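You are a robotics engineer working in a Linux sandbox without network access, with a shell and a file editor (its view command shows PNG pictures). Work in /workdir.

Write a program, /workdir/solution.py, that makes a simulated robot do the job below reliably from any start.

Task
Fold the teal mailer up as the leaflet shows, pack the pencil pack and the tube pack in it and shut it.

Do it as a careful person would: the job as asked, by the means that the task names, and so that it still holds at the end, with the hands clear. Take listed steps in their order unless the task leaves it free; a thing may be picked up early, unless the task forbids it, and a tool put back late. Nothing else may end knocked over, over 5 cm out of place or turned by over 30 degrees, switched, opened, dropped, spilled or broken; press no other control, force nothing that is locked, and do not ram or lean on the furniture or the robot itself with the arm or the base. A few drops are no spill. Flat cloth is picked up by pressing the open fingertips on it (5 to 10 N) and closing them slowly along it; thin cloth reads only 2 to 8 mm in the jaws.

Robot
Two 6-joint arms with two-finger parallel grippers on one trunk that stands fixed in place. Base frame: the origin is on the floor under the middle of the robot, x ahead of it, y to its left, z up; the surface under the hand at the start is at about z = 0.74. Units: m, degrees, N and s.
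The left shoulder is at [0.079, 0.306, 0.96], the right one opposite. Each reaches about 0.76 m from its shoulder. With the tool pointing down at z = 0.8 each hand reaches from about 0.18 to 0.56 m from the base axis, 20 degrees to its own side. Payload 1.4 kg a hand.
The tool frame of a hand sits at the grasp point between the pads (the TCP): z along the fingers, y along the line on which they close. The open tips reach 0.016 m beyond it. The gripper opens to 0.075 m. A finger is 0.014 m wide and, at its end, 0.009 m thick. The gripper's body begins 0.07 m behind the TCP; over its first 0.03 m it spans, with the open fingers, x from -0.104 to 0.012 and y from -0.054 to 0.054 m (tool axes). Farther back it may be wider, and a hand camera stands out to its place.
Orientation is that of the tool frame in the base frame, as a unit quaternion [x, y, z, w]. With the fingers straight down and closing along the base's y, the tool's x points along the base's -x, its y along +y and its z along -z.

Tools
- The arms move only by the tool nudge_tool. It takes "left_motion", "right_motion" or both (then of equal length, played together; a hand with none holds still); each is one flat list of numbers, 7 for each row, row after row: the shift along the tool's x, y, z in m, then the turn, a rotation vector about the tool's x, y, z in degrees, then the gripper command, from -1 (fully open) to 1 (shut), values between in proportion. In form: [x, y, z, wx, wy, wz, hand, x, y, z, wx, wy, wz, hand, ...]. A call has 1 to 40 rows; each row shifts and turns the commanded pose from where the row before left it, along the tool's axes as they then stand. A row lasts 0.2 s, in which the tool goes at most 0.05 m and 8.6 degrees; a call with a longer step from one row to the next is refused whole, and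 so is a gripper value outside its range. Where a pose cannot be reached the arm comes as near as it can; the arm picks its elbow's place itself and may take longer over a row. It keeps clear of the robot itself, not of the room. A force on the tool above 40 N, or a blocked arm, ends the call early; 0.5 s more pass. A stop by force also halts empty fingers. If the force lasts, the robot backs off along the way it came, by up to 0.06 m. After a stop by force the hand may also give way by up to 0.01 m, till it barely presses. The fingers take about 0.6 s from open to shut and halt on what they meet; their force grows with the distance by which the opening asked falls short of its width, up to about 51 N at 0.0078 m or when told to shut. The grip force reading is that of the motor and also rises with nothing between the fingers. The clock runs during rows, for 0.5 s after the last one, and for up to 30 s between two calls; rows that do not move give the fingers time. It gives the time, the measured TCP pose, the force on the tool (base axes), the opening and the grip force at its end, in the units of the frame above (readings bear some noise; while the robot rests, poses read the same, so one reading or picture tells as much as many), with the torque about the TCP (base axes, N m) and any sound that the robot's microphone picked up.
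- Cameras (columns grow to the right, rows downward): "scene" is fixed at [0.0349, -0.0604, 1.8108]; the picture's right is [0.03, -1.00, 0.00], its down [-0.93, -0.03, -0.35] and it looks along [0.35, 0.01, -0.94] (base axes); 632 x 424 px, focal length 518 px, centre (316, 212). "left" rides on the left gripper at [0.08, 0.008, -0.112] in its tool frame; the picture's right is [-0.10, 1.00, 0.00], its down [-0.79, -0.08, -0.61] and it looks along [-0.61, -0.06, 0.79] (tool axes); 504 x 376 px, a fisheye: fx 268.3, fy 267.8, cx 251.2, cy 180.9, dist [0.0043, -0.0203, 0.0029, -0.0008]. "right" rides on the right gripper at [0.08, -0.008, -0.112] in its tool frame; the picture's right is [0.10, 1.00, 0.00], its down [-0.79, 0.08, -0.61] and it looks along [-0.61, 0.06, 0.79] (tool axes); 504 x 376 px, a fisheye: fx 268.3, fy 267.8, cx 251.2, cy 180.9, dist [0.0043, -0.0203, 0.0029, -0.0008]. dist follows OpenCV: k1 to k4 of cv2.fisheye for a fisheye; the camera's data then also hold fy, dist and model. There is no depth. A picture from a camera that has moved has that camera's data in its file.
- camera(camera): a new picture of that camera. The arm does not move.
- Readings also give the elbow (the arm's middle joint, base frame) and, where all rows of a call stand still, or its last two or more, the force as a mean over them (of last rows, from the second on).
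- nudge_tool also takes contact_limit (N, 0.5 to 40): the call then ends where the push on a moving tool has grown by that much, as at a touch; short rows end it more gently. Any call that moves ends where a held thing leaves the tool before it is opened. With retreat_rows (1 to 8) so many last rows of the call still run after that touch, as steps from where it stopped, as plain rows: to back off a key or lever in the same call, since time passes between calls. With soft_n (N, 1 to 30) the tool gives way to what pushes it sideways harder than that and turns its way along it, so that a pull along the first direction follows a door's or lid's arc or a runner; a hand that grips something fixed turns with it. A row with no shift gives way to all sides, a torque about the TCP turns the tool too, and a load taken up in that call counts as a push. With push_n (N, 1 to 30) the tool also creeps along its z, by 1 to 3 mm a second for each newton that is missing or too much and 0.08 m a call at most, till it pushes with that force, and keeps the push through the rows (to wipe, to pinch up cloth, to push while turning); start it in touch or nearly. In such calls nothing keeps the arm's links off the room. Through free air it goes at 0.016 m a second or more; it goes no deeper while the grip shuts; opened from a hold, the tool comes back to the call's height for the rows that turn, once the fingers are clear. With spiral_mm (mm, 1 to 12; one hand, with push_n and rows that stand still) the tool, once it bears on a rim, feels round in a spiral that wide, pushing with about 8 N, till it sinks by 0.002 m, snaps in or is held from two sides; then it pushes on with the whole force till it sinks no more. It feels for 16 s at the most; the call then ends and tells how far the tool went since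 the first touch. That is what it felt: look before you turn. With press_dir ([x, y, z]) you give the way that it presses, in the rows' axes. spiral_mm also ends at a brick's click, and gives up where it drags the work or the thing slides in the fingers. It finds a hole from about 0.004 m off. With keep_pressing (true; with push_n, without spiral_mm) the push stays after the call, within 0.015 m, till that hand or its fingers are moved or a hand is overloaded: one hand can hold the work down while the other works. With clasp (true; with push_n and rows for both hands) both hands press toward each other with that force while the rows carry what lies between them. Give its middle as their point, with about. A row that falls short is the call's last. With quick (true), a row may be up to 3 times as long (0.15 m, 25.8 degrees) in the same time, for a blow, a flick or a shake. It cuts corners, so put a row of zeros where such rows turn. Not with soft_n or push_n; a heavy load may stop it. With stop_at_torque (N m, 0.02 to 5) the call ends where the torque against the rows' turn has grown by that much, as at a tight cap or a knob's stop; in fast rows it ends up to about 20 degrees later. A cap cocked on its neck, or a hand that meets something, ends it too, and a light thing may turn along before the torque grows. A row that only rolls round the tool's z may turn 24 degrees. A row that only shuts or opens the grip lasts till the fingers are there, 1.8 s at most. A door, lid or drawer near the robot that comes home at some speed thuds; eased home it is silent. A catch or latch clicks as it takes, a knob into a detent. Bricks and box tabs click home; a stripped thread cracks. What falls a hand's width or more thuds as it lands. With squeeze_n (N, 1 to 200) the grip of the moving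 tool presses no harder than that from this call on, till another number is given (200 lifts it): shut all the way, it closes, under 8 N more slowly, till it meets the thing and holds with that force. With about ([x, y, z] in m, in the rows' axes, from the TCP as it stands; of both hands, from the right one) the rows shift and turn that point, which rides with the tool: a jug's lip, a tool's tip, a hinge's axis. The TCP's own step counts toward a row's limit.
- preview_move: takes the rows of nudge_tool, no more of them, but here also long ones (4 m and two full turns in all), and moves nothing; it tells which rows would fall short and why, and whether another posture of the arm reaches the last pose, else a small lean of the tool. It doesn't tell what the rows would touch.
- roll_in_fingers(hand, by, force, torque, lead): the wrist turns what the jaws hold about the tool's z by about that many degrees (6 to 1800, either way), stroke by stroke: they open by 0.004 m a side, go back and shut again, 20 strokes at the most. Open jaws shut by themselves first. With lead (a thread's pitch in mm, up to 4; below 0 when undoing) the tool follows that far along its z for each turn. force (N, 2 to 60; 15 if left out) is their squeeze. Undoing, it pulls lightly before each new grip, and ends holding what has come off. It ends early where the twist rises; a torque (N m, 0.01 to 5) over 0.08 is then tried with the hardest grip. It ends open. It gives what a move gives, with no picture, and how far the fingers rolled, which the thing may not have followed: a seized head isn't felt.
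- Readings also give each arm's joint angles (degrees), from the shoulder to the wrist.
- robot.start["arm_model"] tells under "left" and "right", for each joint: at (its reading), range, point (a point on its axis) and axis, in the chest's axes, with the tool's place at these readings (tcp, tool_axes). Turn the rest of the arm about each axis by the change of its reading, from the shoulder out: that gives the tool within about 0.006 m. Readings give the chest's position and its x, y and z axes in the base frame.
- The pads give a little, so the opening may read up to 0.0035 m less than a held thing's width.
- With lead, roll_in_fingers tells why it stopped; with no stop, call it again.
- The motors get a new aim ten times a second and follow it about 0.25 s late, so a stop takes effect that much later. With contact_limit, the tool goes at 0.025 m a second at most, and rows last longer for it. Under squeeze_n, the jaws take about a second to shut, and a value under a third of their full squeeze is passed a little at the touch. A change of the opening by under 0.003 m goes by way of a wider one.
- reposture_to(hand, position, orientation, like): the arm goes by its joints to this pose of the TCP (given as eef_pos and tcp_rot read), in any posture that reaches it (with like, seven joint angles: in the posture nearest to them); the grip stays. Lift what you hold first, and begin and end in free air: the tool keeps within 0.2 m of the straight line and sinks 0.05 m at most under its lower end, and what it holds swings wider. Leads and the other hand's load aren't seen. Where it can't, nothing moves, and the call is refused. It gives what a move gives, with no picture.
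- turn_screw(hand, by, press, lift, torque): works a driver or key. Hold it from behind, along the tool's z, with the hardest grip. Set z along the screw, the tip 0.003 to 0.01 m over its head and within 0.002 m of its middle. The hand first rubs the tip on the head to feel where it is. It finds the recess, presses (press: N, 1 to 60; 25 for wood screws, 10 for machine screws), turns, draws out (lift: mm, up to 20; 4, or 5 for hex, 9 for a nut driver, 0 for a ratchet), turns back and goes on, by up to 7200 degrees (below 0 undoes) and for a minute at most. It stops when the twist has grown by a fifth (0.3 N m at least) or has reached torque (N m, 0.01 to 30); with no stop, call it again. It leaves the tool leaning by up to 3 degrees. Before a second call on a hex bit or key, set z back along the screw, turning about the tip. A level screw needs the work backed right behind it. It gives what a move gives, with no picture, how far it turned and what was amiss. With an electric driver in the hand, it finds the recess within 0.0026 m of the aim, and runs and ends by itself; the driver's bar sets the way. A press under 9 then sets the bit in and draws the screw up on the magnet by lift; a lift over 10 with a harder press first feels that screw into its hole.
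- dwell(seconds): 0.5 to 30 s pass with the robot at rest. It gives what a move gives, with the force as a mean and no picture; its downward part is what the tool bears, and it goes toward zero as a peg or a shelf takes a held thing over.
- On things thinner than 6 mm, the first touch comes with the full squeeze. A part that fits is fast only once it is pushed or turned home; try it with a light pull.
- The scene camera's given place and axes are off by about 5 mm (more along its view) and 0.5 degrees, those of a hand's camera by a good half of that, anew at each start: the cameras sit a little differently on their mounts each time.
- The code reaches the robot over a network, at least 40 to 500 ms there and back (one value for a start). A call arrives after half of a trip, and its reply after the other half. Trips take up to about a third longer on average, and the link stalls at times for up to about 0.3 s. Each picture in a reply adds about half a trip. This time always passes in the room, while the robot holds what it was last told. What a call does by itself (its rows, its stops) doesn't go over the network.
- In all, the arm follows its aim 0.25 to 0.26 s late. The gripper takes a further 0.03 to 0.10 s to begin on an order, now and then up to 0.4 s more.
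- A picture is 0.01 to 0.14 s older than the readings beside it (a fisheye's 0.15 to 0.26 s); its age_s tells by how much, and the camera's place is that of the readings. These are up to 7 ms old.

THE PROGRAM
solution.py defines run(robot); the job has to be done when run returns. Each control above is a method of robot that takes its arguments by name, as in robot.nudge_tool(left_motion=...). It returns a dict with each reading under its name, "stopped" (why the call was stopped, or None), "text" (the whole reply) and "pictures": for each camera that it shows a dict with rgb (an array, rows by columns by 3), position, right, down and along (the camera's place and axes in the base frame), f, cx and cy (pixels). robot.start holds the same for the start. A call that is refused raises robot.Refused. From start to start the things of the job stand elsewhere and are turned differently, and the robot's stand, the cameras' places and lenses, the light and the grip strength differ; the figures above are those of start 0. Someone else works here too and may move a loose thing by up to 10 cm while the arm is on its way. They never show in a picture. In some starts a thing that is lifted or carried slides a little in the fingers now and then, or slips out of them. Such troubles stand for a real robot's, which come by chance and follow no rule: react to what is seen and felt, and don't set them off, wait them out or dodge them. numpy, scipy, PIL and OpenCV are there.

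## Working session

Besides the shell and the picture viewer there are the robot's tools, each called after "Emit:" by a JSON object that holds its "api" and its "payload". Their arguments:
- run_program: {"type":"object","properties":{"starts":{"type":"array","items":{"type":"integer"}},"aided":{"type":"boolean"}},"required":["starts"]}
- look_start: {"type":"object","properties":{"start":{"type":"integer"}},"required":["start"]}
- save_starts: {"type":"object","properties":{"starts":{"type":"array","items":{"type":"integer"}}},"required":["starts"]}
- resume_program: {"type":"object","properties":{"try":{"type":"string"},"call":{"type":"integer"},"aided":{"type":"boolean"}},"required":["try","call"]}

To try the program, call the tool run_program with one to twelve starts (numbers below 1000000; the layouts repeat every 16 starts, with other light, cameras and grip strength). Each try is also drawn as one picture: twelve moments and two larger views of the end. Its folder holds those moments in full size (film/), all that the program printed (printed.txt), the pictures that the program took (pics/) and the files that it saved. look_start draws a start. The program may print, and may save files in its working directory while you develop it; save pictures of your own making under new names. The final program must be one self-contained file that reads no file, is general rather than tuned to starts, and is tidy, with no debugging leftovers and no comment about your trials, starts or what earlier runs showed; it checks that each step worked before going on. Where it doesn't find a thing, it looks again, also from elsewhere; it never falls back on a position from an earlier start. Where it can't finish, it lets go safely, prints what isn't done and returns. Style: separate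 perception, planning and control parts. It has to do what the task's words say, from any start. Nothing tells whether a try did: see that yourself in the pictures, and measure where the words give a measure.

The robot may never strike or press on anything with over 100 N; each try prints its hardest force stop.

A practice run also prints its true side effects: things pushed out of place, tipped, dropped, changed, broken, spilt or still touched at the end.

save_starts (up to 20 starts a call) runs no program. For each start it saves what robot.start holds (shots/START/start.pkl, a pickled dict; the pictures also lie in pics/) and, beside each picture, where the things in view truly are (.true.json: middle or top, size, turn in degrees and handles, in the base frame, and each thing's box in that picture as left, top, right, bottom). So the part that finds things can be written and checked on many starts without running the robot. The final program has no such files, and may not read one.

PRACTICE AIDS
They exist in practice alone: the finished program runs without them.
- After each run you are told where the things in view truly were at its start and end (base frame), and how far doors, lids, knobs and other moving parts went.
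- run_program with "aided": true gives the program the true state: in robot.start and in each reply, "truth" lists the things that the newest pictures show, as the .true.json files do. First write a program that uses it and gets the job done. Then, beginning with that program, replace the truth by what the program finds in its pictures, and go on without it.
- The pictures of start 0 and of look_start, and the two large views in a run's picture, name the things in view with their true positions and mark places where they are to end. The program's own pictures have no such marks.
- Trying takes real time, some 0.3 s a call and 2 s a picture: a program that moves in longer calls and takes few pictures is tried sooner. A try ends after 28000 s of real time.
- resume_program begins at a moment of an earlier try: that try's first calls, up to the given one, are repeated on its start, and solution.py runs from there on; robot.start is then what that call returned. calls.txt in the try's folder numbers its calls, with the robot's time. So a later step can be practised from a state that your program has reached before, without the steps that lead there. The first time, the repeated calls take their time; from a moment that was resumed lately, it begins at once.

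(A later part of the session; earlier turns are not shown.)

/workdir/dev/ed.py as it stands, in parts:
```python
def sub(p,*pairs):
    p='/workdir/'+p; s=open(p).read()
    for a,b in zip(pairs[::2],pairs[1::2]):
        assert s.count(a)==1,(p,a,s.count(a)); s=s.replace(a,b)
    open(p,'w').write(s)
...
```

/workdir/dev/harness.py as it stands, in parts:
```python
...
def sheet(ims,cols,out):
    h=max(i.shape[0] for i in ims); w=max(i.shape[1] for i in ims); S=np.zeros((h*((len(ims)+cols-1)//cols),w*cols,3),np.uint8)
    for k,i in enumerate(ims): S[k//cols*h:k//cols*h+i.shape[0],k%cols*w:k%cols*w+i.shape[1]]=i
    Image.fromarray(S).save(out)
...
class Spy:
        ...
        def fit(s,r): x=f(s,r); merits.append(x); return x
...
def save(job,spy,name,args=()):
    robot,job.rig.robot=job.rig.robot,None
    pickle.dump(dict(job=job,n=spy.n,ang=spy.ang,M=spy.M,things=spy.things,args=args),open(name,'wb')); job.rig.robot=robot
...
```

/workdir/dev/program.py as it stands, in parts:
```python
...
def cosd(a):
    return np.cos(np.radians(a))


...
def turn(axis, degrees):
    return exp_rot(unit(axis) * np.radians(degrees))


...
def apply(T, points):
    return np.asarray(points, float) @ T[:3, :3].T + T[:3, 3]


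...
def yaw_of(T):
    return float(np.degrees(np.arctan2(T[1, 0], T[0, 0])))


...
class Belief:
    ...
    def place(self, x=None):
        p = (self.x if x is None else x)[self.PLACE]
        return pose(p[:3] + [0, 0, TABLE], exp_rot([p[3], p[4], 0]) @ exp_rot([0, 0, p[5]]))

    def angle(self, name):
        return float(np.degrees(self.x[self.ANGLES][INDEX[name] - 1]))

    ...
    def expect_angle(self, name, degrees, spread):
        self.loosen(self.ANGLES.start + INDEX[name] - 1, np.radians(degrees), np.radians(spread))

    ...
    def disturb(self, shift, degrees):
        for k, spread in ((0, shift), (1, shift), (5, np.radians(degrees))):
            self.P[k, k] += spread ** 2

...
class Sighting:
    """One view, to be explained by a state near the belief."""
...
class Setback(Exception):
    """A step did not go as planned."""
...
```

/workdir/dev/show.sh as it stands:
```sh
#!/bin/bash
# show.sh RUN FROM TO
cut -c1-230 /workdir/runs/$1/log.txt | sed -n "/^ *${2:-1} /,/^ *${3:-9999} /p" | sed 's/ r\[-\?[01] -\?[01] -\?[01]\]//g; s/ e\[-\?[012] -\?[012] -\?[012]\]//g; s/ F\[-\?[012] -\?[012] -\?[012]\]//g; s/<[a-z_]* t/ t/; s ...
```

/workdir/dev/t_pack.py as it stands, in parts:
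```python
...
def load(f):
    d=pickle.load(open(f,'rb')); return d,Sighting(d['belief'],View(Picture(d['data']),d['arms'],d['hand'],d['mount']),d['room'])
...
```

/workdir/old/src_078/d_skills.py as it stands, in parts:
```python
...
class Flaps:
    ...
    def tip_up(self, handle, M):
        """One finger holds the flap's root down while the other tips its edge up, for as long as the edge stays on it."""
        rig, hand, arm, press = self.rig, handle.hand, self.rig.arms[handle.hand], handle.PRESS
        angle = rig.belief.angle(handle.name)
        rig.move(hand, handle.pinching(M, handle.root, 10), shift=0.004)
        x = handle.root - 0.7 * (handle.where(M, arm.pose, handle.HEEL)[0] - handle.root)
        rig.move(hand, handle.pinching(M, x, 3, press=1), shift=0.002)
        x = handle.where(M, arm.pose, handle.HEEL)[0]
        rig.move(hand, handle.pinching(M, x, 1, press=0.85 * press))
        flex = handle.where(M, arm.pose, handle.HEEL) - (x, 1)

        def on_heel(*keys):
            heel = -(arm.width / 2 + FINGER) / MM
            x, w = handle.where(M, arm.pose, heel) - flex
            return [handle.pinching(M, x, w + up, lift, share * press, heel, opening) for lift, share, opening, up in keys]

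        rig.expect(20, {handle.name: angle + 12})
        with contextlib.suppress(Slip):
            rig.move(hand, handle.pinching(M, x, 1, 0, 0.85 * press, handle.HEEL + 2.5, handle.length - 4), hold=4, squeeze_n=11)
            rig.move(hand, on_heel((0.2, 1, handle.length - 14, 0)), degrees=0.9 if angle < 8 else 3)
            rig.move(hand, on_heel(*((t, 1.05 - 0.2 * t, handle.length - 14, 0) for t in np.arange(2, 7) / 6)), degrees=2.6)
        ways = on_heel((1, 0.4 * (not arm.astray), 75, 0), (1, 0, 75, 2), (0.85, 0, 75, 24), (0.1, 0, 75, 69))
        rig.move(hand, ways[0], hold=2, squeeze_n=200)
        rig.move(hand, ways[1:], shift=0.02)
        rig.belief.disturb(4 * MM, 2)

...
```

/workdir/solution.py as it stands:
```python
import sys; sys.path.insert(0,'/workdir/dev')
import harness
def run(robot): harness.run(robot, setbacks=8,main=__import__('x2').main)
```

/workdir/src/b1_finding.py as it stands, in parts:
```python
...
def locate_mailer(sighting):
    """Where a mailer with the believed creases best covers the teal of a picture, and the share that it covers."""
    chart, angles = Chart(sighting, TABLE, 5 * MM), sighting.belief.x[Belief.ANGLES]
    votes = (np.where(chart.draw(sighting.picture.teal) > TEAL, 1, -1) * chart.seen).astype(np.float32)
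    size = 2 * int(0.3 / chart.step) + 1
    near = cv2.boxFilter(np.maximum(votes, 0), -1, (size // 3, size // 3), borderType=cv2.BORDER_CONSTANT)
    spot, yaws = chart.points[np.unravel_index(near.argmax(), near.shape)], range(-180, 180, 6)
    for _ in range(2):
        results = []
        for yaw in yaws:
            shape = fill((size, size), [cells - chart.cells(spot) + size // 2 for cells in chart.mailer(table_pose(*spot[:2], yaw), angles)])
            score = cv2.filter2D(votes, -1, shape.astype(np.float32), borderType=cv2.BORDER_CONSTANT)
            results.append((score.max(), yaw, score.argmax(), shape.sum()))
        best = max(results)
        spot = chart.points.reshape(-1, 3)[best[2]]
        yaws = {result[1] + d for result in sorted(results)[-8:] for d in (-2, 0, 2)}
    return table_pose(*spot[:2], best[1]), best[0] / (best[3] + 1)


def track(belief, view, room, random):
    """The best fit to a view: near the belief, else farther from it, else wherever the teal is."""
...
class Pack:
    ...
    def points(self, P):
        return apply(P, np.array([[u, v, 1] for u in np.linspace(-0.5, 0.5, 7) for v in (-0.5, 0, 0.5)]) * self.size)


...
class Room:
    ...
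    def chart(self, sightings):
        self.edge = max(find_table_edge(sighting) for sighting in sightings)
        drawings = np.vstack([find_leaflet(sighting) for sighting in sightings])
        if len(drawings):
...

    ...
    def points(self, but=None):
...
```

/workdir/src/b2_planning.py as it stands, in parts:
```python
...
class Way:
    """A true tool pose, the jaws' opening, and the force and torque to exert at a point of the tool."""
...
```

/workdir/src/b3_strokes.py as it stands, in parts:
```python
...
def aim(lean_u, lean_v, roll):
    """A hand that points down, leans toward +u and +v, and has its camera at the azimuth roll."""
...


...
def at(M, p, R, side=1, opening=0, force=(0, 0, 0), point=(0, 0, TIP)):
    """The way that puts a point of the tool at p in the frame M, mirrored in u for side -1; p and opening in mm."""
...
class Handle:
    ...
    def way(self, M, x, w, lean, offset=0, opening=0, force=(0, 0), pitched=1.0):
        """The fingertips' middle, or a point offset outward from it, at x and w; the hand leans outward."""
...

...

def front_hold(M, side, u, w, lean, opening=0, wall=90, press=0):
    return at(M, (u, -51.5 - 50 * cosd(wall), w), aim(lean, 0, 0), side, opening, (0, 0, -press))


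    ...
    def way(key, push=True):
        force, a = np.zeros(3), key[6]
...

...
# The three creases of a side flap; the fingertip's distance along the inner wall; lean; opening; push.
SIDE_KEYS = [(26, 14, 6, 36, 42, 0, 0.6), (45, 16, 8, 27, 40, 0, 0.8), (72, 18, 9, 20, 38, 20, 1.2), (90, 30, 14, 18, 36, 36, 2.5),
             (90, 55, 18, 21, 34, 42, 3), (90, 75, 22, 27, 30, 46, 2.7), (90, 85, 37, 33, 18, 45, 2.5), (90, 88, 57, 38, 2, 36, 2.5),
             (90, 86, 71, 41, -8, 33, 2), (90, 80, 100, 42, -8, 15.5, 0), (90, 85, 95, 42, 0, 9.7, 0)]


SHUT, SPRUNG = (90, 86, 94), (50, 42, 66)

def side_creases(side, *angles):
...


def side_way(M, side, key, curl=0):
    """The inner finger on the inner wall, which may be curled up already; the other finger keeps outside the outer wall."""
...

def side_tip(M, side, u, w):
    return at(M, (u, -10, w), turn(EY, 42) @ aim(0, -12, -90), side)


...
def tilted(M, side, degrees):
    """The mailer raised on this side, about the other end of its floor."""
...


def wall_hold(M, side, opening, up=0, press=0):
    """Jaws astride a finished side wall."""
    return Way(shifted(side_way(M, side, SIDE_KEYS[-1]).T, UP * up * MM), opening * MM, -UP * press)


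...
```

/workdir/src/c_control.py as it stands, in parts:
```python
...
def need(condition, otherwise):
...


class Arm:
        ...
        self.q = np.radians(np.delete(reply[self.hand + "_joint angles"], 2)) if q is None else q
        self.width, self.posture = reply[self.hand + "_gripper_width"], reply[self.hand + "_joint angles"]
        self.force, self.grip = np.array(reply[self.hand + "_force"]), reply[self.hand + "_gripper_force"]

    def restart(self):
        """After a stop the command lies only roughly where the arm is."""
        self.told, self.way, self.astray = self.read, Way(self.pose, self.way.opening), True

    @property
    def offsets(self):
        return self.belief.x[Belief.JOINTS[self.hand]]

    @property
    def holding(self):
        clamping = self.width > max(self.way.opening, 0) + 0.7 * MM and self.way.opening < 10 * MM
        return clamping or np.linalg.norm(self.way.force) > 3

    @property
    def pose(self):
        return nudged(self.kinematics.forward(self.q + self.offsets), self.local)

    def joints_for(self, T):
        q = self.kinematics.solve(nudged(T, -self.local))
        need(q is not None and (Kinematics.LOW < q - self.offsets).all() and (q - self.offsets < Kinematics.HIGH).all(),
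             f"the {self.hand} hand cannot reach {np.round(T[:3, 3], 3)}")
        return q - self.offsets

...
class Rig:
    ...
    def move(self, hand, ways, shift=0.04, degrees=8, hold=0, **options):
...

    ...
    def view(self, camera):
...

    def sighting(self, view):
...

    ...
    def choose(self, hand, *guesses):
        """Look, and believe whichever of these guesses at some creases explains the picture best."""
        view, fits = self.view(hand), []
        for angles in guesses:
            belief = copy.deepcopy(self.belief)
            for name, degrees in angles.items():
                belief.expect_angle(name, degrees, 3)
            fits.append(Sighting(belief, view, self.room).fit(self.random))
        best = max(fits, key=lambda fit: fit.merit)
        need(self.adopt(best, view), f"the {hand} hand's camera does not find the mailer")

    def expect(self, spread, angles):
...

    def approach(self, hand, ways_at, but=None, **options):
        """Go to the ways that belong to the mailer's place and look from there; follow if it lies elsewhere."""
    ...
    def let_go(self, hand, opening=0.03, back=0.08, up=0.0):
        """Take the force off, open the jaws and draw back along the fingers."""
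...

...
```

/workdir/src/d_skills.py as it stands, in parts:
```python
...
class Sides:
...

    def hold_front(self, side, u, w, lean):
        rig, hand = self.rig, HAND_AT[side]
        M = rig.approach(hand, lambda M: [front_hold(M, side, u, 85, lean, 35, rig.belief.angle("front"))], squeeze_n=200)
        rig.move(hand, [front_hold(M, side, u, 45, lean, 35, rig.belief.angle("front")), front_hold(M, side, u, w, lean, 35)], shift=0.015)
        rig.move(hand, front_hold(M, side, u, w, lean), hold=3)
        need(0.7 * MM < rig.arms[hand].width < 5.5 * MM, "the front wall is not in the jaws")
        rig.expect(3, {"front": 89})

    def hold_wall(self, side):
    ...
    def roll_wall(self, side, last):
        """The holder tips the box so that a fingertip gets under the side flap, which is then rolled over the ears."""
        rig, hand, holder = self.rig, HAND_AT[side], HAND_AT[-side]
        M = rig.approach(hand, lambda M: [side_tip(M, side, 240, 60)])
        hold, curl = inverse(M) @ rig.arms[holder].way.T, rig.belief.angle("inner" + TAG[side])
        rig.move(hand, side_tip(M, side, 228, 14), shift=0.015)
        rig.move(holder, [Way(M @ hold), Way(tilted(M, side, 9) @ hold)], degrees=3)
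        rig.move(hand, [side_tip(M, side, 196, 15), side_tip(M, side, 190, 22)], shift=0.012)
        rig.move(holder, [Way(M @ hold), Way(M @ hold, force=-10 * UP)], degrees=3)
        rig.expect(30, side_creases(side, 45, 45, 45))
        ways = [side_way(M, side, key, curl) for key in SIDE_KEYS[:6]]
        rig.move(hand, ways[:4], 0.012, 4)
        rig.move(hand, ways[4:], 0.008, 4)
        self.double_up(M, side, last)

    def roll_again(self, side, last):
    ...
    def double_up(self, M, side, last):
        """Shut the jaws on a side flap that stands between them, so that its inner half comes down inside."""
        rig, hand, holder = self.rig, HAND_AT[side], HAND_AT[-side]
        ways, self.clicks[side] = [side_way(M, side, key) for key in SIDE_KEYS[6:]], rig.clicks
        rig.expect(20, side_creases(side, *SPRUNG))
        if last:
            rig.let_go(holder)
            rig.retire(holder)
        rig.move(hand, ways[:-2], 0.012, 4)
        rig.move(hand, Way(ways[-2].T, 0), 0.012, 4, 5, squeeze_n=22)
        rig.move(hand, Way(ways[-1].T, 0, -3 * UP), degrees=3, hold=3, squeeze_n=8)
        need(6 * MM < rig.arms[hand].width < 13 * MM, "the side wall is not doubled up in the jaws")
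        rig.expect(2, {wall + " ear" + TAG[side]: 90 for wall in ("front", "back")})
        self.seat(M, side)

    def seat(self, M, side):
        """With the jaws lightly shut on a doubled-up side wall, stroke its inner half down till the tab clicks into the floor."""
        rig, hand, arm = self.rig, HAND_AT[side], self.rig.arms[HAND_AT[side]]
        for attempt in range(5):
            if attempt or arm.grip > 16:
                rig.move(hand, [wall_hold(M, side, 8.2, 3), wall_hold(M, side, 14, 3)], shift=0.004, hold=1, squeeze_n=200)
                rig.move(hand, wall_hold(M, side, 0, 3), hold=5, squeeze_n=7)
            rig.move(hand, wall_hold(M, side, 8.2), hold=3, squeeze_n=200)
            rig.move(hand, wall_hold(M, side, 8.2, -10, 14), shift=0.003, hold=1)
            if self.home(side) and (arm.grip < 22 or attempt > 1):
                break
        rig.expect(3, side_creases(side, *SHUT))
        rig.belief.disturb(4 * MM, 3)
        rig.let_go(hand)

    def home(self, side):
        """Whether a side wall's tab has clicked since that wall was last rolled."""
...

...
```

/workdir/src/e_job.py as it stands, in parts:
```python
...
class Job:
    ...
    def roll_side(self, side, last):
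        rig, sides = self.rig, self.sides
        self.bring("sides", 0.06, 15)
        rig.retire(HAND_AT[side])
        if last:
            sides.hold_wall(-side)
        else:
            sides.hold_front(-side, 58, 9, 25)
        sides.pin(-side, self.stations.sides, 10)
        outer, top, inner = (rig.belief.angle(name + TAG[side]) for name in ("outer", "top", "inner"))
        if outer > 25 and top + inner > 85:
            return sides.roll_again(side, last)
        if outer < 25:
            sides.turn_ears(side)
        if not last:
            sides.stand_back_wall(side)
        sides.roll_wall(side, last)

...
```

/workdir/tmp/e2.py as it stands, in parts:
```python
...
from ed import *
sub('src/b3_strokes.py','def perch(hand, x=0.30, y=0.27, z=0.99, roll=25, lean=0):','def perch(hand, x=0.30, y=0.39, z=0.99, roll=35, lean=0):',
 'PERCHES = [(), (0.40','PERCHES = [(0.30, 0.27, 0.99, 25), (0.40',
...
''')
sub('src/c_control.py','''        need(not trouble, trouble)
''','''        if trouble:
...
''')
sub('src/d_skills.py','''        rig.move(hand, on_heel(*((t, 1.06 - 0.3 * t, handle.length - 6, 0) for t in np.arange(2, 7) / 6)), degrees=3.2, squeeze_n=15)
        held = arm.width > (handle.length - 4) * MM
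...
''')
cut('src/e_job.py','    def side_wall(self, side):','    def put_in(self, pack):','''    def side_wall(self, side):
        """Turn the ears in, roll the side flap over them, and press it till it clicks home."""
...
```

```bash
cd /workdir; cat > dev/fronts.py <<'E'
import re,sys,glob,pickle,os
sys.path.insert(0,'/workdir/dev')
import harness
from harness import *
for r in sorted(sum((glob.glob('/workdir/runs/%s_*'%n) for n in sys.argv[1:]),[])):
    out=[]; seen=False
    for f in sorted(glob.glob(r+'/views/*.pkl')):
        try: d=pickle.load(open(f,'rb'))
        except Exception as e: continue
        if seen or 'roll_wall' in d['where']:
            a=d['ang']; t='+' if d['hand']=='right' else '-'
            out.append('%s %s f%.1f%s b%.1f top%.0f'%(os.path.basename(f)[:3],d['where'][-9:],a.get('front',0),'' if 'front' in d['fresh'] else '*',a['back'],a.get('top'+t,0)))
            if seen and 'roll_wall' not in d['where']: break
            seen=True
    print(r[-11:],' | '.join(out[:4]))
E
python dev/fronts.py 082 084; dev/show.sh 084_start62 173 188 | cut -c1-200
```

```text
082_start32 183 roll_wall f90.7 b88.2 top0 | 197 :2<stands f90.8 b87.5 top83
082_start33 150 roll_wall f91.0 b88.5 top-0 | 164 :2<stands f91.3 b87.5 top90
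082_start34 162 roll_wall f90.4 b87.7 top0 | 176 :2<stands f91.1 b87.0 top78
082_start36 168 roll_wall f90.7 b86.5 top0 | 182 :2<stands f91.3 b85.8 top78
082_start37 149 roll_wall f90.3 b89.8 top-0 | 163 :2<stands f90.8 b88.0 top70
082_start39 143 roll_wall f90.2 b87.7 top-0 | 157 :2<stands f90.8 b87.2 top92
082_start40 174 roll_wall f90.1 b89.1 top0 | 188 :2<stands f90.7 b87.7 top78
082_start41 164 roll_wall f90.5 b87.3 top-0 | 178 :2<stands f90.9 b86.2 top83
082_start43 140 roll_wall f89.8 b88.3 top0 | 154 :2<stands f90.2 b87.5 top87
082_start44 131 roll_wall f90.2 b88.6 top-0 | 145 :2<stands f91.0 b87.7 top82
082_start45 242 roll_wall f90.7 b87.9 top-0 | 256 :2<stands f90.7 b87.0 top93
082_start47 194 roll_wall f90.0 b87.0 top-0 | 208 :2<stands f91.3 b86.1 top79
084_start48 182 roll_wall f90.0 b88.9 top-0 | 196 :2<stands f90.8 b88.0 top93
084_start49 155 roll_wall f90.7 b88.3 top0 | 165 :2<stands f91.3 b84.3 top37
084_start51 204 roll_wall f89.4 b88.2 top1 | 218 :2<stands f90.2 b87.1 top85
084_start52 178 roll_wall f90.3 b86.3 top0 | 192 survey:4 f91.7 b85.0 top1
084_start53 163 roll_wall f89.5 b89.1 top-0 | 183 :2<stands f90.6 b88.1 top85
084_start54 166 roll_wall f90.9 b89.2 top1 | 180 :2<stands f91.3 b88.4 top86
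084_start56 189 roll_wall f90.5 b88.5 top0 | 221 :2<stands f90.7 b87.9 top79
084_start57 178 roll_wall f89.9 b87.7 top-0 | 188 :2<stands f90.9 b85.1 top53
084_start58 146 roll_wall f90.6 b87.4 top0 | 160 :2<stands f90.9 b86.2 top91
084_start59 128 roll_wall f89.2 b89.4 top0 | 142 :2<stands f89.6 b85.3 top82
084_start62 173 roll_wall f90.4 b88.4 top-0 | 196 survey:4 f76.4 b86.2 top37
084_start63 204 roll_wall f90.6 b86.9 top-0 | 228 :2<stands f91.1 b85.8 top81
   173 LOOK left approach:8<roll_wall good n168 s0.89 a0.98 dM[6 -5 -2]   2.6s
174 roll_wall:5 t436/979 [391 1 -89]  |L[-230 -11 13] w0.1 g44 |R[57 -61 7] F[-1 1 7] w2.4 g58 
175 roll_wall:6 t438/982 [388 2 -89]tilt8 back=88 out+=3 top+=5 |R[57 -61 18] e[1 2 4] F[-2 0 3] w2.4 g58 
176 roll_wall:7 t439/984 [389 0 -89]tilt8 out-=2 |L[-199 -10 20] e[-9 0 -2] F[-3 1 -1] w0.1 g45 
177 roll_wall:8 t441/986 [388 2 -90] in-=7 out+=1 out-=12 top+=1 top-=7 |R[56 -65 6] e[2 -2 -3] F[4 -1 9] w2.4 g59 
178 roll_wall:11 t444/990 [388 2 -90] be-=90 fe-=90 in-=12 out-=90 top-=29 |L[-92 -9 68] e[2 1 4] w36.3 |R[56 -65 6] e[2 -2 -3] F[2 -0 8] w2.4 g58 
179 roll_wall:12 t445/992 [388 2 -90] in-=32 top-=67 |L[-81 -9 50] e[-7 1 2] F[-3 -2 4] w46.1 |R[56 -65 6] e[2 -2 -3] F[1 -3 10] w2.4 g58 
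180 double_up:8 t448/997 [388 2 -89] in-=91 |L[-84 -7 28] e[-3 3 2] w33.5 |R[56 -65 6] e[2 -2 -3] F[2 -2 9] w2.4 g58 
181 double_up:9 t451/1000 [388 2 -89] in-=115 top-=65 |L[-90 -6 24] e[-2 4 4] w13.0 g17 |R[56 -65 6] e[2 -2 -3] F[3 -1 10] w2.4 g58 
182 double_up:10 t453/1003 [388 2 -89] in-=117 top-=63 |L[-87 -7 19] e[-2 3 1] F[2 2 3] w8.8 g10 |R[56 -65 6] e[2 -2 -3] F[2 -1 8] w2.4 g58 
183 seat:7 t454/1004 [388 2 -89]  |L[-86 -7 19] e[-2 3 1] w8.9 g10 |R[56 -65 6] e[2 -2 -3] F[2 -2 9] w2.4 g58 
184 seat:8 t456/1007 [388 2 -89] in-=115 top-=64 |L[-87 -8 12] e[-3 2 4] F[0 -1 16] w9.3 g11 |R[56 -65 6] e[2 -2 -3] F[2 -1 8] w2.4 g58 
185 seat:5 t458/1010 [388 2 -89] in-=113 top-=60 |L[-85 -7 20] e[-0 3 -2] w14.0 g1 |R[56 -65 6] e[2 -2 -3] F[2 -1 10] w2.4 g58 
186 seat:6 t460/1013 [388 2 -89] in-=119 |L[-87 -7 21] e[-2 3 -1] w8.2 g29 |R[56 -65 6] e[2 -2 -3] F[2 -1 10] w2.4 g58 
187 seat:7 t462/1016 [388 2 -89]  |L[-86 -8 19] w9.1 g4 |R[56 -65 6] e[2 -2 -3] F[1 -1 10] w2.4 g58 
188 seat:8 t463/1017 [389 3 -89]  |L[-88 -7 17] e[-3 2 8] w9.4 g3 |R[54 -62 8] w2.4 g58 {'stopped': 'stopped in row 3 (left hand): the held thing left the tool; the co
```

```bash
cd /workdir; cat > dev/jumps.py <<'E'
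import re,sys,glob,math
for r in sorted(sum((glob.glob('/workdir/runs/%s_*'%n) for n in sys.argv[1:]),[])):
    last=None; out=[]; pk={}
    for l in open(r+'/log.txt'):
        m=re.match(r'(\d+) (\w+):\d+<?(\w*) t(\d+)/\d+ \[(-?\d+) (-?\d+) (-?\d+)\]',l)
        if not m: continue
        p=[int(x) for x in m.groups()[4:]]
        if last and math.hypot(p[0]-last[0],p[1]-last[1])>30 and m.group(2) not in('carry','pin','bend'): out.append('%s %s<%s d%.0f y%d'%(m.group(1),m.group(2),m.group(3),math.hypot(p[0]-last[0],p[1]-last[1]),(p[2]-last[2]+180)%360-180))
        last=p
        for n,x,y,ins in re.findall(r'(pen|tub)\[(-?\d+) (-?\d+) [^\]]*\](in)?',l):
            q=(int(x),int(y),ins)
            if n in pk and not ins and not pk[n][2] and math.hypot(q[0]-pk[n][0],q[1]-pk[n][1])>30 and m.group(2) not in('stow','set_aside','put','lift'): out.append('%s %s %s<%s'%(n,m.group(1),m.group(2),m.group(3)))
            pk[n]=q
    print(r[-11:],' | '.join(out[:6]))
E
python dev/jumps.py 081 082 084; grep -nE "^ *(29[0-9]|30[0-9]|31[0-9]) " runs/084_start63/log.txt | grep -E "stow|put|take|lift" | cut -c1-220 | tail -14
```

```text
/081_start0 
081_start10 pen 235 take<stow
081_start13 
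081_start14 
/081_start2 
/081_start3 
/081_start4 
/081_start5 
/081_start6 
/081_start8 
082_start32 
082_start33 
082_start34 
082_start36 
082_start37 316 is_shut<shut d33 y15 | 347 approach<hold_front d58 y-4
082_start39 
082_start40 
082_start41 pen 235 take<stow
082_start43 
082_start44 
082_start45 
082_start47 
084_start48 
084_start49 
084_start51 tub 293 take<stow | 351 shut< d70 y14
084_start52 189 retire<withdraw d319 y31 | 191 retire<survey d48 y5 | 194 retire<survey d247 y-35 | 197 retire<survey d177 y3 | 200 retire<survey d263 y-13 | 203 retire<survey d224 y59
084_start53 
084_start54 
084_start56 tub 19 take<set_aside
084_start57 245 let_go<roll_wall d48 y3 | 246 stands<side_wall d114 y92 | 248 let_go<withdraw d39 y-15
084_start58 
084_start59 263 shut< d70 y15
084_start62 
084_start63 tub 284 take<stow | 310 stow<put_in d119 y0 | tub 323 pin<turn_wings
325:   302 PACK tube pack right find:11<put_in q1.00 [461 -332 740 46] err[-7 1 -0] 2.7s
326:303 retire:5<take t825/1445 [380 9 -88]  |L[-385 -59 233] e[-0 0 1] r[-0 0 -0] F[0 1 -0] w74.4 g0 
327:304 take:8<stow t828/1447 [380 9 -88]  |R[346 73 85] e[2 -2 2] r[0 -0 -0] F[0 0 1] w75.2 g0 
328:   305 PACK tube pack right spot:5<take q1.00 [461 -339 742 46] err[-7 -6 0] 0.8s
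329:306 take:18<stow t832/1454 [380 9 -88]  |R[353 73 19] e[3 -2 1] r[0 -0 -0] F[-1 -2 1] w69.9 g0 
330:307 take:20<stow t835/1455 [380 9 -88]  |R[353 70 1] e[2 -6 -3] r[-1 -0 0] F[-0 -2 4] w69.9 g0 
331:308 take:22<stow t839/1457 [380 9 -88]  pen[0 2 11 -0 0]in tub[469 -334 749 -134 0] |R[353 70 6] e[2 -6 -1] r[-1 -0 0] F[-0 1 -0] w37.1 g27 
332:309 lift:4<stow t841/1458 [380 9 -88]  pen[0 2 11 -0 0]in tub[471 -337 763 -134 25] |R[353 73 36] e[3 -2 -1] r[-0 -0 0] F[1 -0 -1] w37.1 g27 
333:310 stow:10<put_in t846/1463 [375 128 -88]  pen[8 2 11 -0 0]in tub[382 2 809 -88 25] |R[9 1 81] e[1 -3 -1] r[-0 0 -0] F[3 -2 0] w36.7 g26 
334:   311 LOOK right stow:12<put_in BAD n5 s0.15 a0.33 loc[-0 -0 -1] dM[-149 194 53] top- 86/81 ['front', 'wing+'] 8.7s
335:312 put:4<stow t857/1515 [375 130 -88]  pen[8 2 11 -0 0]in tub[380 3 765 -88 25] |R[7 -1 37] e[-1 -5 -1] r[-0 0 0] F[1 -0 1] w36.7 g26 
336:313 put:5<stow t858/1517 [375 130 -88]  pen[8 2 11 -0 0]in tub[378 3 761 -88 21] |R[8 -3 31] e[0 -7 5] r[-0 0 0] F[3 -2 6] w36.7 g26 
337:314 put:8<stow t862/1520 [375 130 -89]  pen[8 3 11 1 0]in tub[378 0 748 -89 0] |R[8 -6 117] e[0 -3 0] r[-0 0 -0] F[0 1 0] w75.2 g0 
338:   315 PACK tube pack right spot:5<stow q0.94 [372 -7 760 92] err[-6 -7 1] 0.5s
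```

```bash
cd /workdir; cat dev/ed.py; cat > tmp/e1.py <<'E'
import sys; sys.path.insert(0,'/workdir/dev')
from ed import *
sub('src/b3_strokes.py',
'''def front_hold(M, side, u, w, lean, opening=0, wall=90, press=0):
    return at(M, (u, -51.5 - 50 * cosd(wall), w), aim(lean, 0, 0), side, opening, (0, 0, -press))
''','''def front_hold(M, side, u, w, lean, outward=0, opening=0, wall=90):
    """Jaws astride the front wall, which stands at the angle wall; shut, they lean it outward by some degrees."""
    return at(M, (u, -51.5 - 50 * cosd(wall), w), aim(lean, -outward, 0), side, opening)
''',
'''SIDE_KEYS = [(26, 14, 6, 36, 42, 0, 0.6), (45, 16, 8, 27, 40, 0, 0.8), (72, 18, 9, 20, 38, 20, 1.2), (90, 30, 14, 18, 36, 36, 2.5),
             (90, 55, 18, 21, 34, 42, 3), (90, 75, 22, 27, 30, 46, 2.7), (90, 85, 37, 33, 18, 45, 2.5), (90, 88, 57, 38, 2, 36, 2.5),
             (90, 86, 71, 41, -8, 33, 2), (90, 80, 100, 42, -8, 15.5, 0), (90, 85, 95, 42, 0, 9.7, 0)]


SHUT''','''SIDE_KEYS = {
    "lift": [(26, 12, 9, 41, 48, 0, 0.6), (45, 15, 11, 39, 48, 0, 0.7), (60, 17, 10, 29, 44, 0, 1.0)],
    "stand": [(72, 18, 9, 20, 38, 20, 1.2), (90, 30, 14, 18, 36, 36, 2.5)],
    "over": [(90, 55, 18, 21, 34, 42, 3), (90, 75, 22, 27, 30, 46, 2.7)],
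    "down": [(90, 85, 37, 33, 18, 45, 2.5), (90, 88, 57, 38, 2, 36, 2.5), (90, 86, 71, 41, -8, 33, 2)],
    "squeeze": [(90, 80, 100, 42, -8, 15.5, 0), (90, 85, 95, 42, 0, 9.7, 0)]}
SHUT''',
'''def side_tip(M, side, u, w):
    return at(M, (u, -10, w), turn(EY, 42) @ aim(0, -12, -90), side)
''','''def side_ways(M, side, part, curl=0):
    return [side_way(M, side, key, curl) for key in SIDE_KEYS[part]]


def side_tip(M, side, u, w):
    return at(M, (u, -10, w), turn(EY, 46) @ aim(0, -12, -90), side)
''',
'side_way(M, side, SIDE_KEYS[-1]).T','side_ways(M, side, "squeeze")[-1].T')

sub('src/c_control.py',
'''    def joints_for(self, T):''','''    @property
    def lag(self):
        """How far the fingertips are from where they should be."""
        return float(np.linalg.norm(apply(self.pose, self.way.point) - apply(self.way.T, self.way.point)))

    def joints_for(self, T):''',
'''        view, fits = self.view(hand), []
        for angles in guesses:
            belief = copy.deepcopy(self.belief)
            for name, degrees in angles.items():
                belief.expect_angle(name, degrees, 3)
            fits.append(Sighting(belief, view, self.room).fit(self.random))
        best = max(fits, key=lambda fit: fit.merit)
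        need(''','''        view, beliefs = self.view(hand), [copy.deepcopy(self.belief) for _ in guesses]
        for belief, angles in zip(beliefs, guesses):
            for name, degrees in angles.items():
                belief.expect_angle(name, degrees, 3)
        best = max((Sighting(belief, view, self.room).fit(self.random) for belief in beliefs), key=lambda fit: fit.merit)
        if not best.sound:
            best = max((track(belief, view, self.room, self.random) for belief in beliefs), key=lambda fit: fit.merit)
        need(''')

sub('src/b1_finding.py',
'''    spot, yaws = chart.points[np.unravel_index(near.argmax(), near.shape)], range(-180, 180, 6)
''','''    spot, yaws = chart.points[np.unravel_index(near.argmax(), near.shape)], range(-180, 180, 6)
    if sighting.belief.angle("back") > 45:
        yaws = round(yaw_of(sighting.belief.place())) + np.arange(-72, 73, 6)
''',
'''    """Where a mailer with the believed creases best covers the teal of a picture, and the share that it covers."""
''','''    """Where a mailer with the believed creases best covers the teal of a picture, and the share that it covers.

    Once its walls stand it looks much the same from behind, so it is then not taken to have turned round."""
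''')

sub('src/d_skills.py',
'''    def hold_front(self, side, u, w, lean):
        rig, hand = self.rig, HAND_AT[side]
        M = rig.approach(hand, lambda M: [front_hold(M, side, u, 85, lean, 35, rig.belief.angle("front"))], squeeze_n=200)
        rig.move(hand, [front_hold(M, side, u, 45, lean, 35, rig.belief.angle("front")), front_hold(M, side, u, w, lean, 35)], shift=0.015)
        rig.move(hand, front_hold(M, side, u, w, lean), hold=3)
        need(0.7 * MM < rig.arms[hand].width < 5.5 * MM, "the front wall is not in the jaws")
        rig.expect(3, {"front": 89})
''','''    def hold_front(self, side, u, w, lean, outward=0):
        rig, hand = self.rig, HAND_AT[side]

        def astride(M, w):
            return front_hold(M, side, u, w, lean, outward, 35, rig.belief.angle("front"))

        M = rig.approach(hand, lambda M: [astride(M, 85)], squeeze_n=200)
        rig.move(hand, [astride(M, 45), front_hold(M, side, u, w, lean, outward, 35)], shift=0.015)
        rig.move(hand, front_hold(M, side, u, w, lean, outward), hold=3)
        need(0.7 * MM < rig.arms[hand].width < 5.5 * MM, "the front wall is not in the jaws")
        rig.expect(3, {"front": 89 - outward})
''',
'''        rig.move(hand, side_tip(M, side, 228, 14), shift=0.015)
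        rig.move(holder, [Way(M @ hold), Way(tilted(M, side, 9) @ hold)], degrees=3)
        rig.move(hand, [side_tip(M, side, 196, 15), side_tip(M, side, 190, 22)], shift=0.012)
        rig.move(holder, [Way(M @ hold), Way(M @ hold, force=-10 * UP)], degrees=3)
        rig.expect(30, side_creases(side, 45, 45, 45))
        ways = [side_way(M, side, key, curl) for key in SIDE_KEYS[:6]]
        rig.move(hand, ways[:4], 0.012, 4)
        rig.move(hand, ways[4:], 0.008, 4)
        self.double_up(M, side, last)
''','''        rig.move(hand, side_tip(M, side, 228, 15), shift=0.015)
        rig.move(holder, [Way(M @ hold), Way(tilted(M, side, 9) @ hold)], degrees=3)
        rig.move(hand, [side_tip(M, side, 199, 16), side_tip(M, side, 194, 27)], shift=0.012)
        rig.move(holder, [Way(M @ hold), Way(M @ hold, force=-10 * UP)], degrees=3)
        rig.expect(30, side_creases(side, 45, 30, 30))
        back_out = [side_tip(M, side, 240, 60)]
        for part in ("lift", "stand"):
            rig.move(hand, side_ways(M, side, part, curl), 0.012, 4)
            back_out = side_ways(M, side, part, curl)[::-1] + back_out
            if rig.arms[hand].lag > 0.015:
                rig.move(hand, back_out, 0.012, 4)
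                raise Setback("the side flap catches on the finger")
        rig.expect(30, side_creases(side, 45, 45, 45))
        rig.move(hand, side_ways(M, side, "over", curl), 0.008, 4)
        self.double_up(M, side, last)
''',
'''        ways, self.clicks[side] = [side_way(M, side, key) for key in SIDE_KEYS[6:]], rig.clicks
        rig.expect(20, side_creases(side, *SPRUNG))
''','''        (leaning, upright), self.clicks[side] = side_ways(M, side, "squeeze"), rig.clicks
        rig.expect(20, side_creases(side, *SPRUNG))
''',
'''        rig.move(hand, ways[:-2], 0.012, 4)
        rig.move(hand, Way(ways[-2].T, 0), 0.012, 4, 5, squeeze_n=22)
        rig.move(hand, Way(ways[-1].T, 0, -3 * UP), degrees=3, hold=3, squeeze_n=8)
''','''        rig.move(hand, side_ways(M, side, "down"), 0.012, 4)
        rig.move(hand, Way(leaning.T, 0), 0.012, 4, 5, squeeze_n=22)
        rig.move(hand, Way(upright.T, 0, -3 * UP), degrees=3, hold=3, squeeze_n=8)
''',
'''            rig.move(hand, wall_hold(M, side, 8.2, -10, 14), shift=0.003, hold=1)
''','''            with contextlib.suppress(Slip):
                rig.move(hand, wall_hold(M, side, 8.2, -10, 14), shift=0.003, hold=1)
''',
'''        rig.belief.disturb(4 * MM, 3)
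        rig.let_go(hand)
''','''        rig.belief.disturb(4 * MM, 3)
        rig.let_go(hand, 0.03 if self.home(side) else 0.07)
''')
sub('src/e_job.py','sides.hold_front(-side, 58, 9, 25)','sides.hold_front(-side, 58, 9, 25, outward=3.5 if side in sides.clicks else 2)')
E
python tmp/e1.py; grep -n "front_hold\|SIDE_KEYS" src/*.py dev/t_*.py dev/x2.py | cut -c1-160; sed -n 1,60p dev/t_plan.py
```

```text
def sub(p,*pairs):
    p='/workdir/'+p; s=open(p).read()
    for a,b in zip(pairs[::2],pairs[1::2]):
        assert s.count(a)==1,(p,a,s.count(a)); s=s.replace(a,b)
    open(p,'w').write(s)
def cut(p,a,b,new):
    p='/workdir/'+p; s=open(p).read(); assert s.count(a)==1,(a,s.count(a)); i=s.index(a); j=s.index(b,i+1) if b else len(s)
    open(p,'w').write(s[:i]+new+s[j:])
src/b3_strokes.py:131:def front_hold(M, side, u, w, lean, outward=0, opening=0, wall=90):
src/b3_strokes.py:171:SIDE_KEYS = {
src/b3_strokes.py:196:    return [side_way(M, side, key, curl) for key in SIDE_KEYS[part]]
src/d_skills.py:176:            return front_hold(M, side, u, w, lean, outward, 35, rig.belief.angle("front"))
src/d_skills.py:179:        rig.move(hand, [astride(M, 45), front_hold(M, side, u, w, lean, outward, 35)], shift=0.015)
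src/d_skills.py:180:        rig.move(hand, front_hold(M, side, u, w, lean, outward), hold=3)
dev/x2.py:13:        ways,s.clicks[side]=[side_way(M,side,key) for key in SIDE_KEYS[6:]],rig.clicks
import sys,time; sys.path.insert(0,'/workdir/src')
from b4_plans import *
LAY={0:(.343,-.154,-101,.24,.67),1:(.432,.087,-90,.30,.72),2:(.414,0,67,.20,.60),3:(.352,0,-92,.25,.66),4:(.532,-.037,60,.25,.70),5:(.521,-.236,157,.31,.71),6:(.419,-.023,-88,.24,.66),7:(.317,.066,-131,.16,.59),8:(.302,-.113,-81,.20,.64),9:(.497,.101,-133,.30,.73),10:(.434,.147,-73,.25,.66),11:(.42,-.096,-115,.29,.70),12:(.364,-.069,-70,.24,.65),13:(.47,-.169,135,.30,.72),14:(.467,-.059,139,.26,.67),15:(.437,-.029,108,.18,.61)}
PK={0:((.491,.234,89),(.56,-.453,-72)),1:((.622,.324,5),(.609,-.161,160)),2:((.414,.299,69),(.459,-.219,69)),3:((.392,.351,69),(.495,-.21,126)),4:((.551,.3,153),(.566,-.289,9)),5:((.375,.171,87),(.605,-.475,69)),6:((.596,.212,-102),(.58,-.294,-120)),7:((.396,.304,31),(.466,-.244,23)),8:((.283,.226,-61),(.562,-.282,-2)),9:((.546,.373,124),(.508,-.16,-11)),10:((.55,.419,118),(.585,-.052,-85)),11:((.562,.269,-137),(.618,-.369,166)),12:((.457,.299,68),(.619,-.341,-15)),13:((.485,.175,-83),(.61,-.422,-37)),14:((.339,.201,-173),(.526,-.356,163)),15:((.243,.261,123),(.362,-.258,140))}
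fm=lambda M:'(%.2f %.2f %.0f)'%(M[0,3],M[1,3],yaw_of(M))
fh=lambda h:'-' if h is None else '%s %s s%d a%d p%d'%(h.name,h.hand[0],h.sense,h.along,h.pitch)
def setup(k):
    x,y,yaw,edge,foot=LAY[k]; room=Room(); room.edge,room.foot=edge,foot; room.leaflet=np.array([[a,b] for a in (foot,foot+.2) for b in (y+.3,y-.3)])
    room.packs={p:table_pose(*P) for p,P in zip(PACKS,PK[k])}; b=Belief(); b.expect_place(table_pose(x,y,yaw),.001,1); return room,b
if __name__=='__main__':
  for k in map(int,sys.argv[1:]):
    room,b=setup(k); S=[Stations(room,s) for s in (1,-1)]; t=time.time(); print(k,fm(b.place()))
    try:
      for n in range(4):
        M=b.place(); hop,goal=Porter(b,room).plan(M,[s.front for s in S]); S=[s for s in S if s.front is goal]
        print('   pinch',fh(hop.pinch),'| hold',fh(hop.handle),hop.standing,hop.angle,'->',fm(hop.path[-1]),'m%.0f'%hop.margin,'t%.0f'%(time.time()-t))
        area=working_area(M,hop.path,S[0],room)
        for p,P in list(room.packs.items()):
            if distance_to(area,p,P)<.025:
                pl=parking_places(p,P,area,room); pts=np.vstack([b.points(),room.points(p)]); tr=plan_transfer(p,P,pl,pts,.07) or plan_transfer(p,P,pl,pts,.07,True)
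                print('      park',p.name,'%.0f'%(distance_to(area,p,P)*1e3),tr and (tr.hand,fm(tr.place),round(tr.margin)))
                if tr: room.packs[p]=table_pose(*tr.place[:2,3],yaw_of(tr.place))
        b.expect_place(hop.path[-1],.001,1); b.expect_angle(hop.handle.name,rest_angle(hop.angle),1)
        if hop.handle.name=='front' and apart(hop.path[-1],goal)[0]<.015 and apart(hop.path[-1],goal)[1]<3: break
    except Setback as e: print('   FAIL',e)
```

```bash
cd /workdir; grep -h "LOOK.*stow" runs/08[124]_*/log.txt | awk '{print $3,$5,$6,$7,$8,$12,$13,$14}' | sort -k4 | awk 'NR<=10 || NR%6==0'; grep -h "PACK.*stow" runs/08[124]_*/log.txt | awk '{print $3,$7,$12,$13,$14}' | sort -k2 | head -14
```

```text
right BAD n5 s0.15 a0.33 dM[-149 194 53]
left good n33 s0.75 a0.99 dM[1 -7 -1]
left good n43 s0.78 a0.98 dM[-7 7 -0]
right good n37 s0.80 a0.96 dM[-4 6 0]
right good n51 s0.80 a0.97 dM[6 -4 -2]
left good n31 s0.80 a0.99 dM[3 -7 -1]
right good n40 s0.82 a0.98 dM[-3 -7 2]
right good n41 s0.83 a0.97 dM[-2 -6 1]
left good n44 s0.84 a0.99 dM[-2 -3 -0]
right good n47 s0.86 a0.98 dM[-6 -6 1]
right good n70 s0.87 a0.98 dM[-2 7 -0]
right good n47 s0.91 a0.99 dM[-3 7 0]
right good n67 s0.92 a0.99 dM[2 -1 -0]
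right good n59 s0.94 a0.98 dM[0 -9 1]
right good n59 s0.95 a0.99 dM[1 3 -1]
left good n43 s0.96 a0.99 dM[4 3 -2]
left good n36 s0.99 a0.99 dM[2 3 -0]
left good n41 s1.00 a0.99 dM[1 4 -1]
pencil q0.85 err[-2 -7 -0]
pencil q0.86 err[4 -5 -0]
pencil q0.86 err[4 -7 0]
pencil q0.86 err[8 -3 1]
pencil q0.87 err[-2 -8 0]
pencil q0.87 err[-9 -4 -0]
pencil q0.87 err[5 -8 -1]
pencil q0.88 err[5 -8 -0]
pencil q0.89 err[-5 -0 1]
pencil q0.90 err[-1 -7 -1]
pencil q0.90 err[-5 -2 1]
pencil q0.90 err[5 -3 -1]
pencil q0.90 err[8 -1 0]
pencil q0.91 err[-4 -1 -0]
```

```bash
cd /workdir; python - <<'E'
import sys,glob,re; sys.path.insert(0,'dev')
from harness import *
ims=[]
for r in ['084_start48','084_start63']:
    for l in open('runs/%s/log.txt'%r):
        m=re.match(r'\s+(\d+) (LOOK|PACK).*stow',l)
        if m and (m.group(2)=='LOOK' or 'spot' in l):
            d=pickle.load(open('runs/%s/views/%03d.pkl'%(r,int(m.group(1))),'rb')); ims.append(np.array(d['data']['rgb']))
sheet(ims[:8],4,'tmp/a.png')
im=Image.open('tmp/a.png'); im.resize((im.width*3//4,im.height*3//4)).save('tmp/a.png')
E
```

```text
(no output)
```

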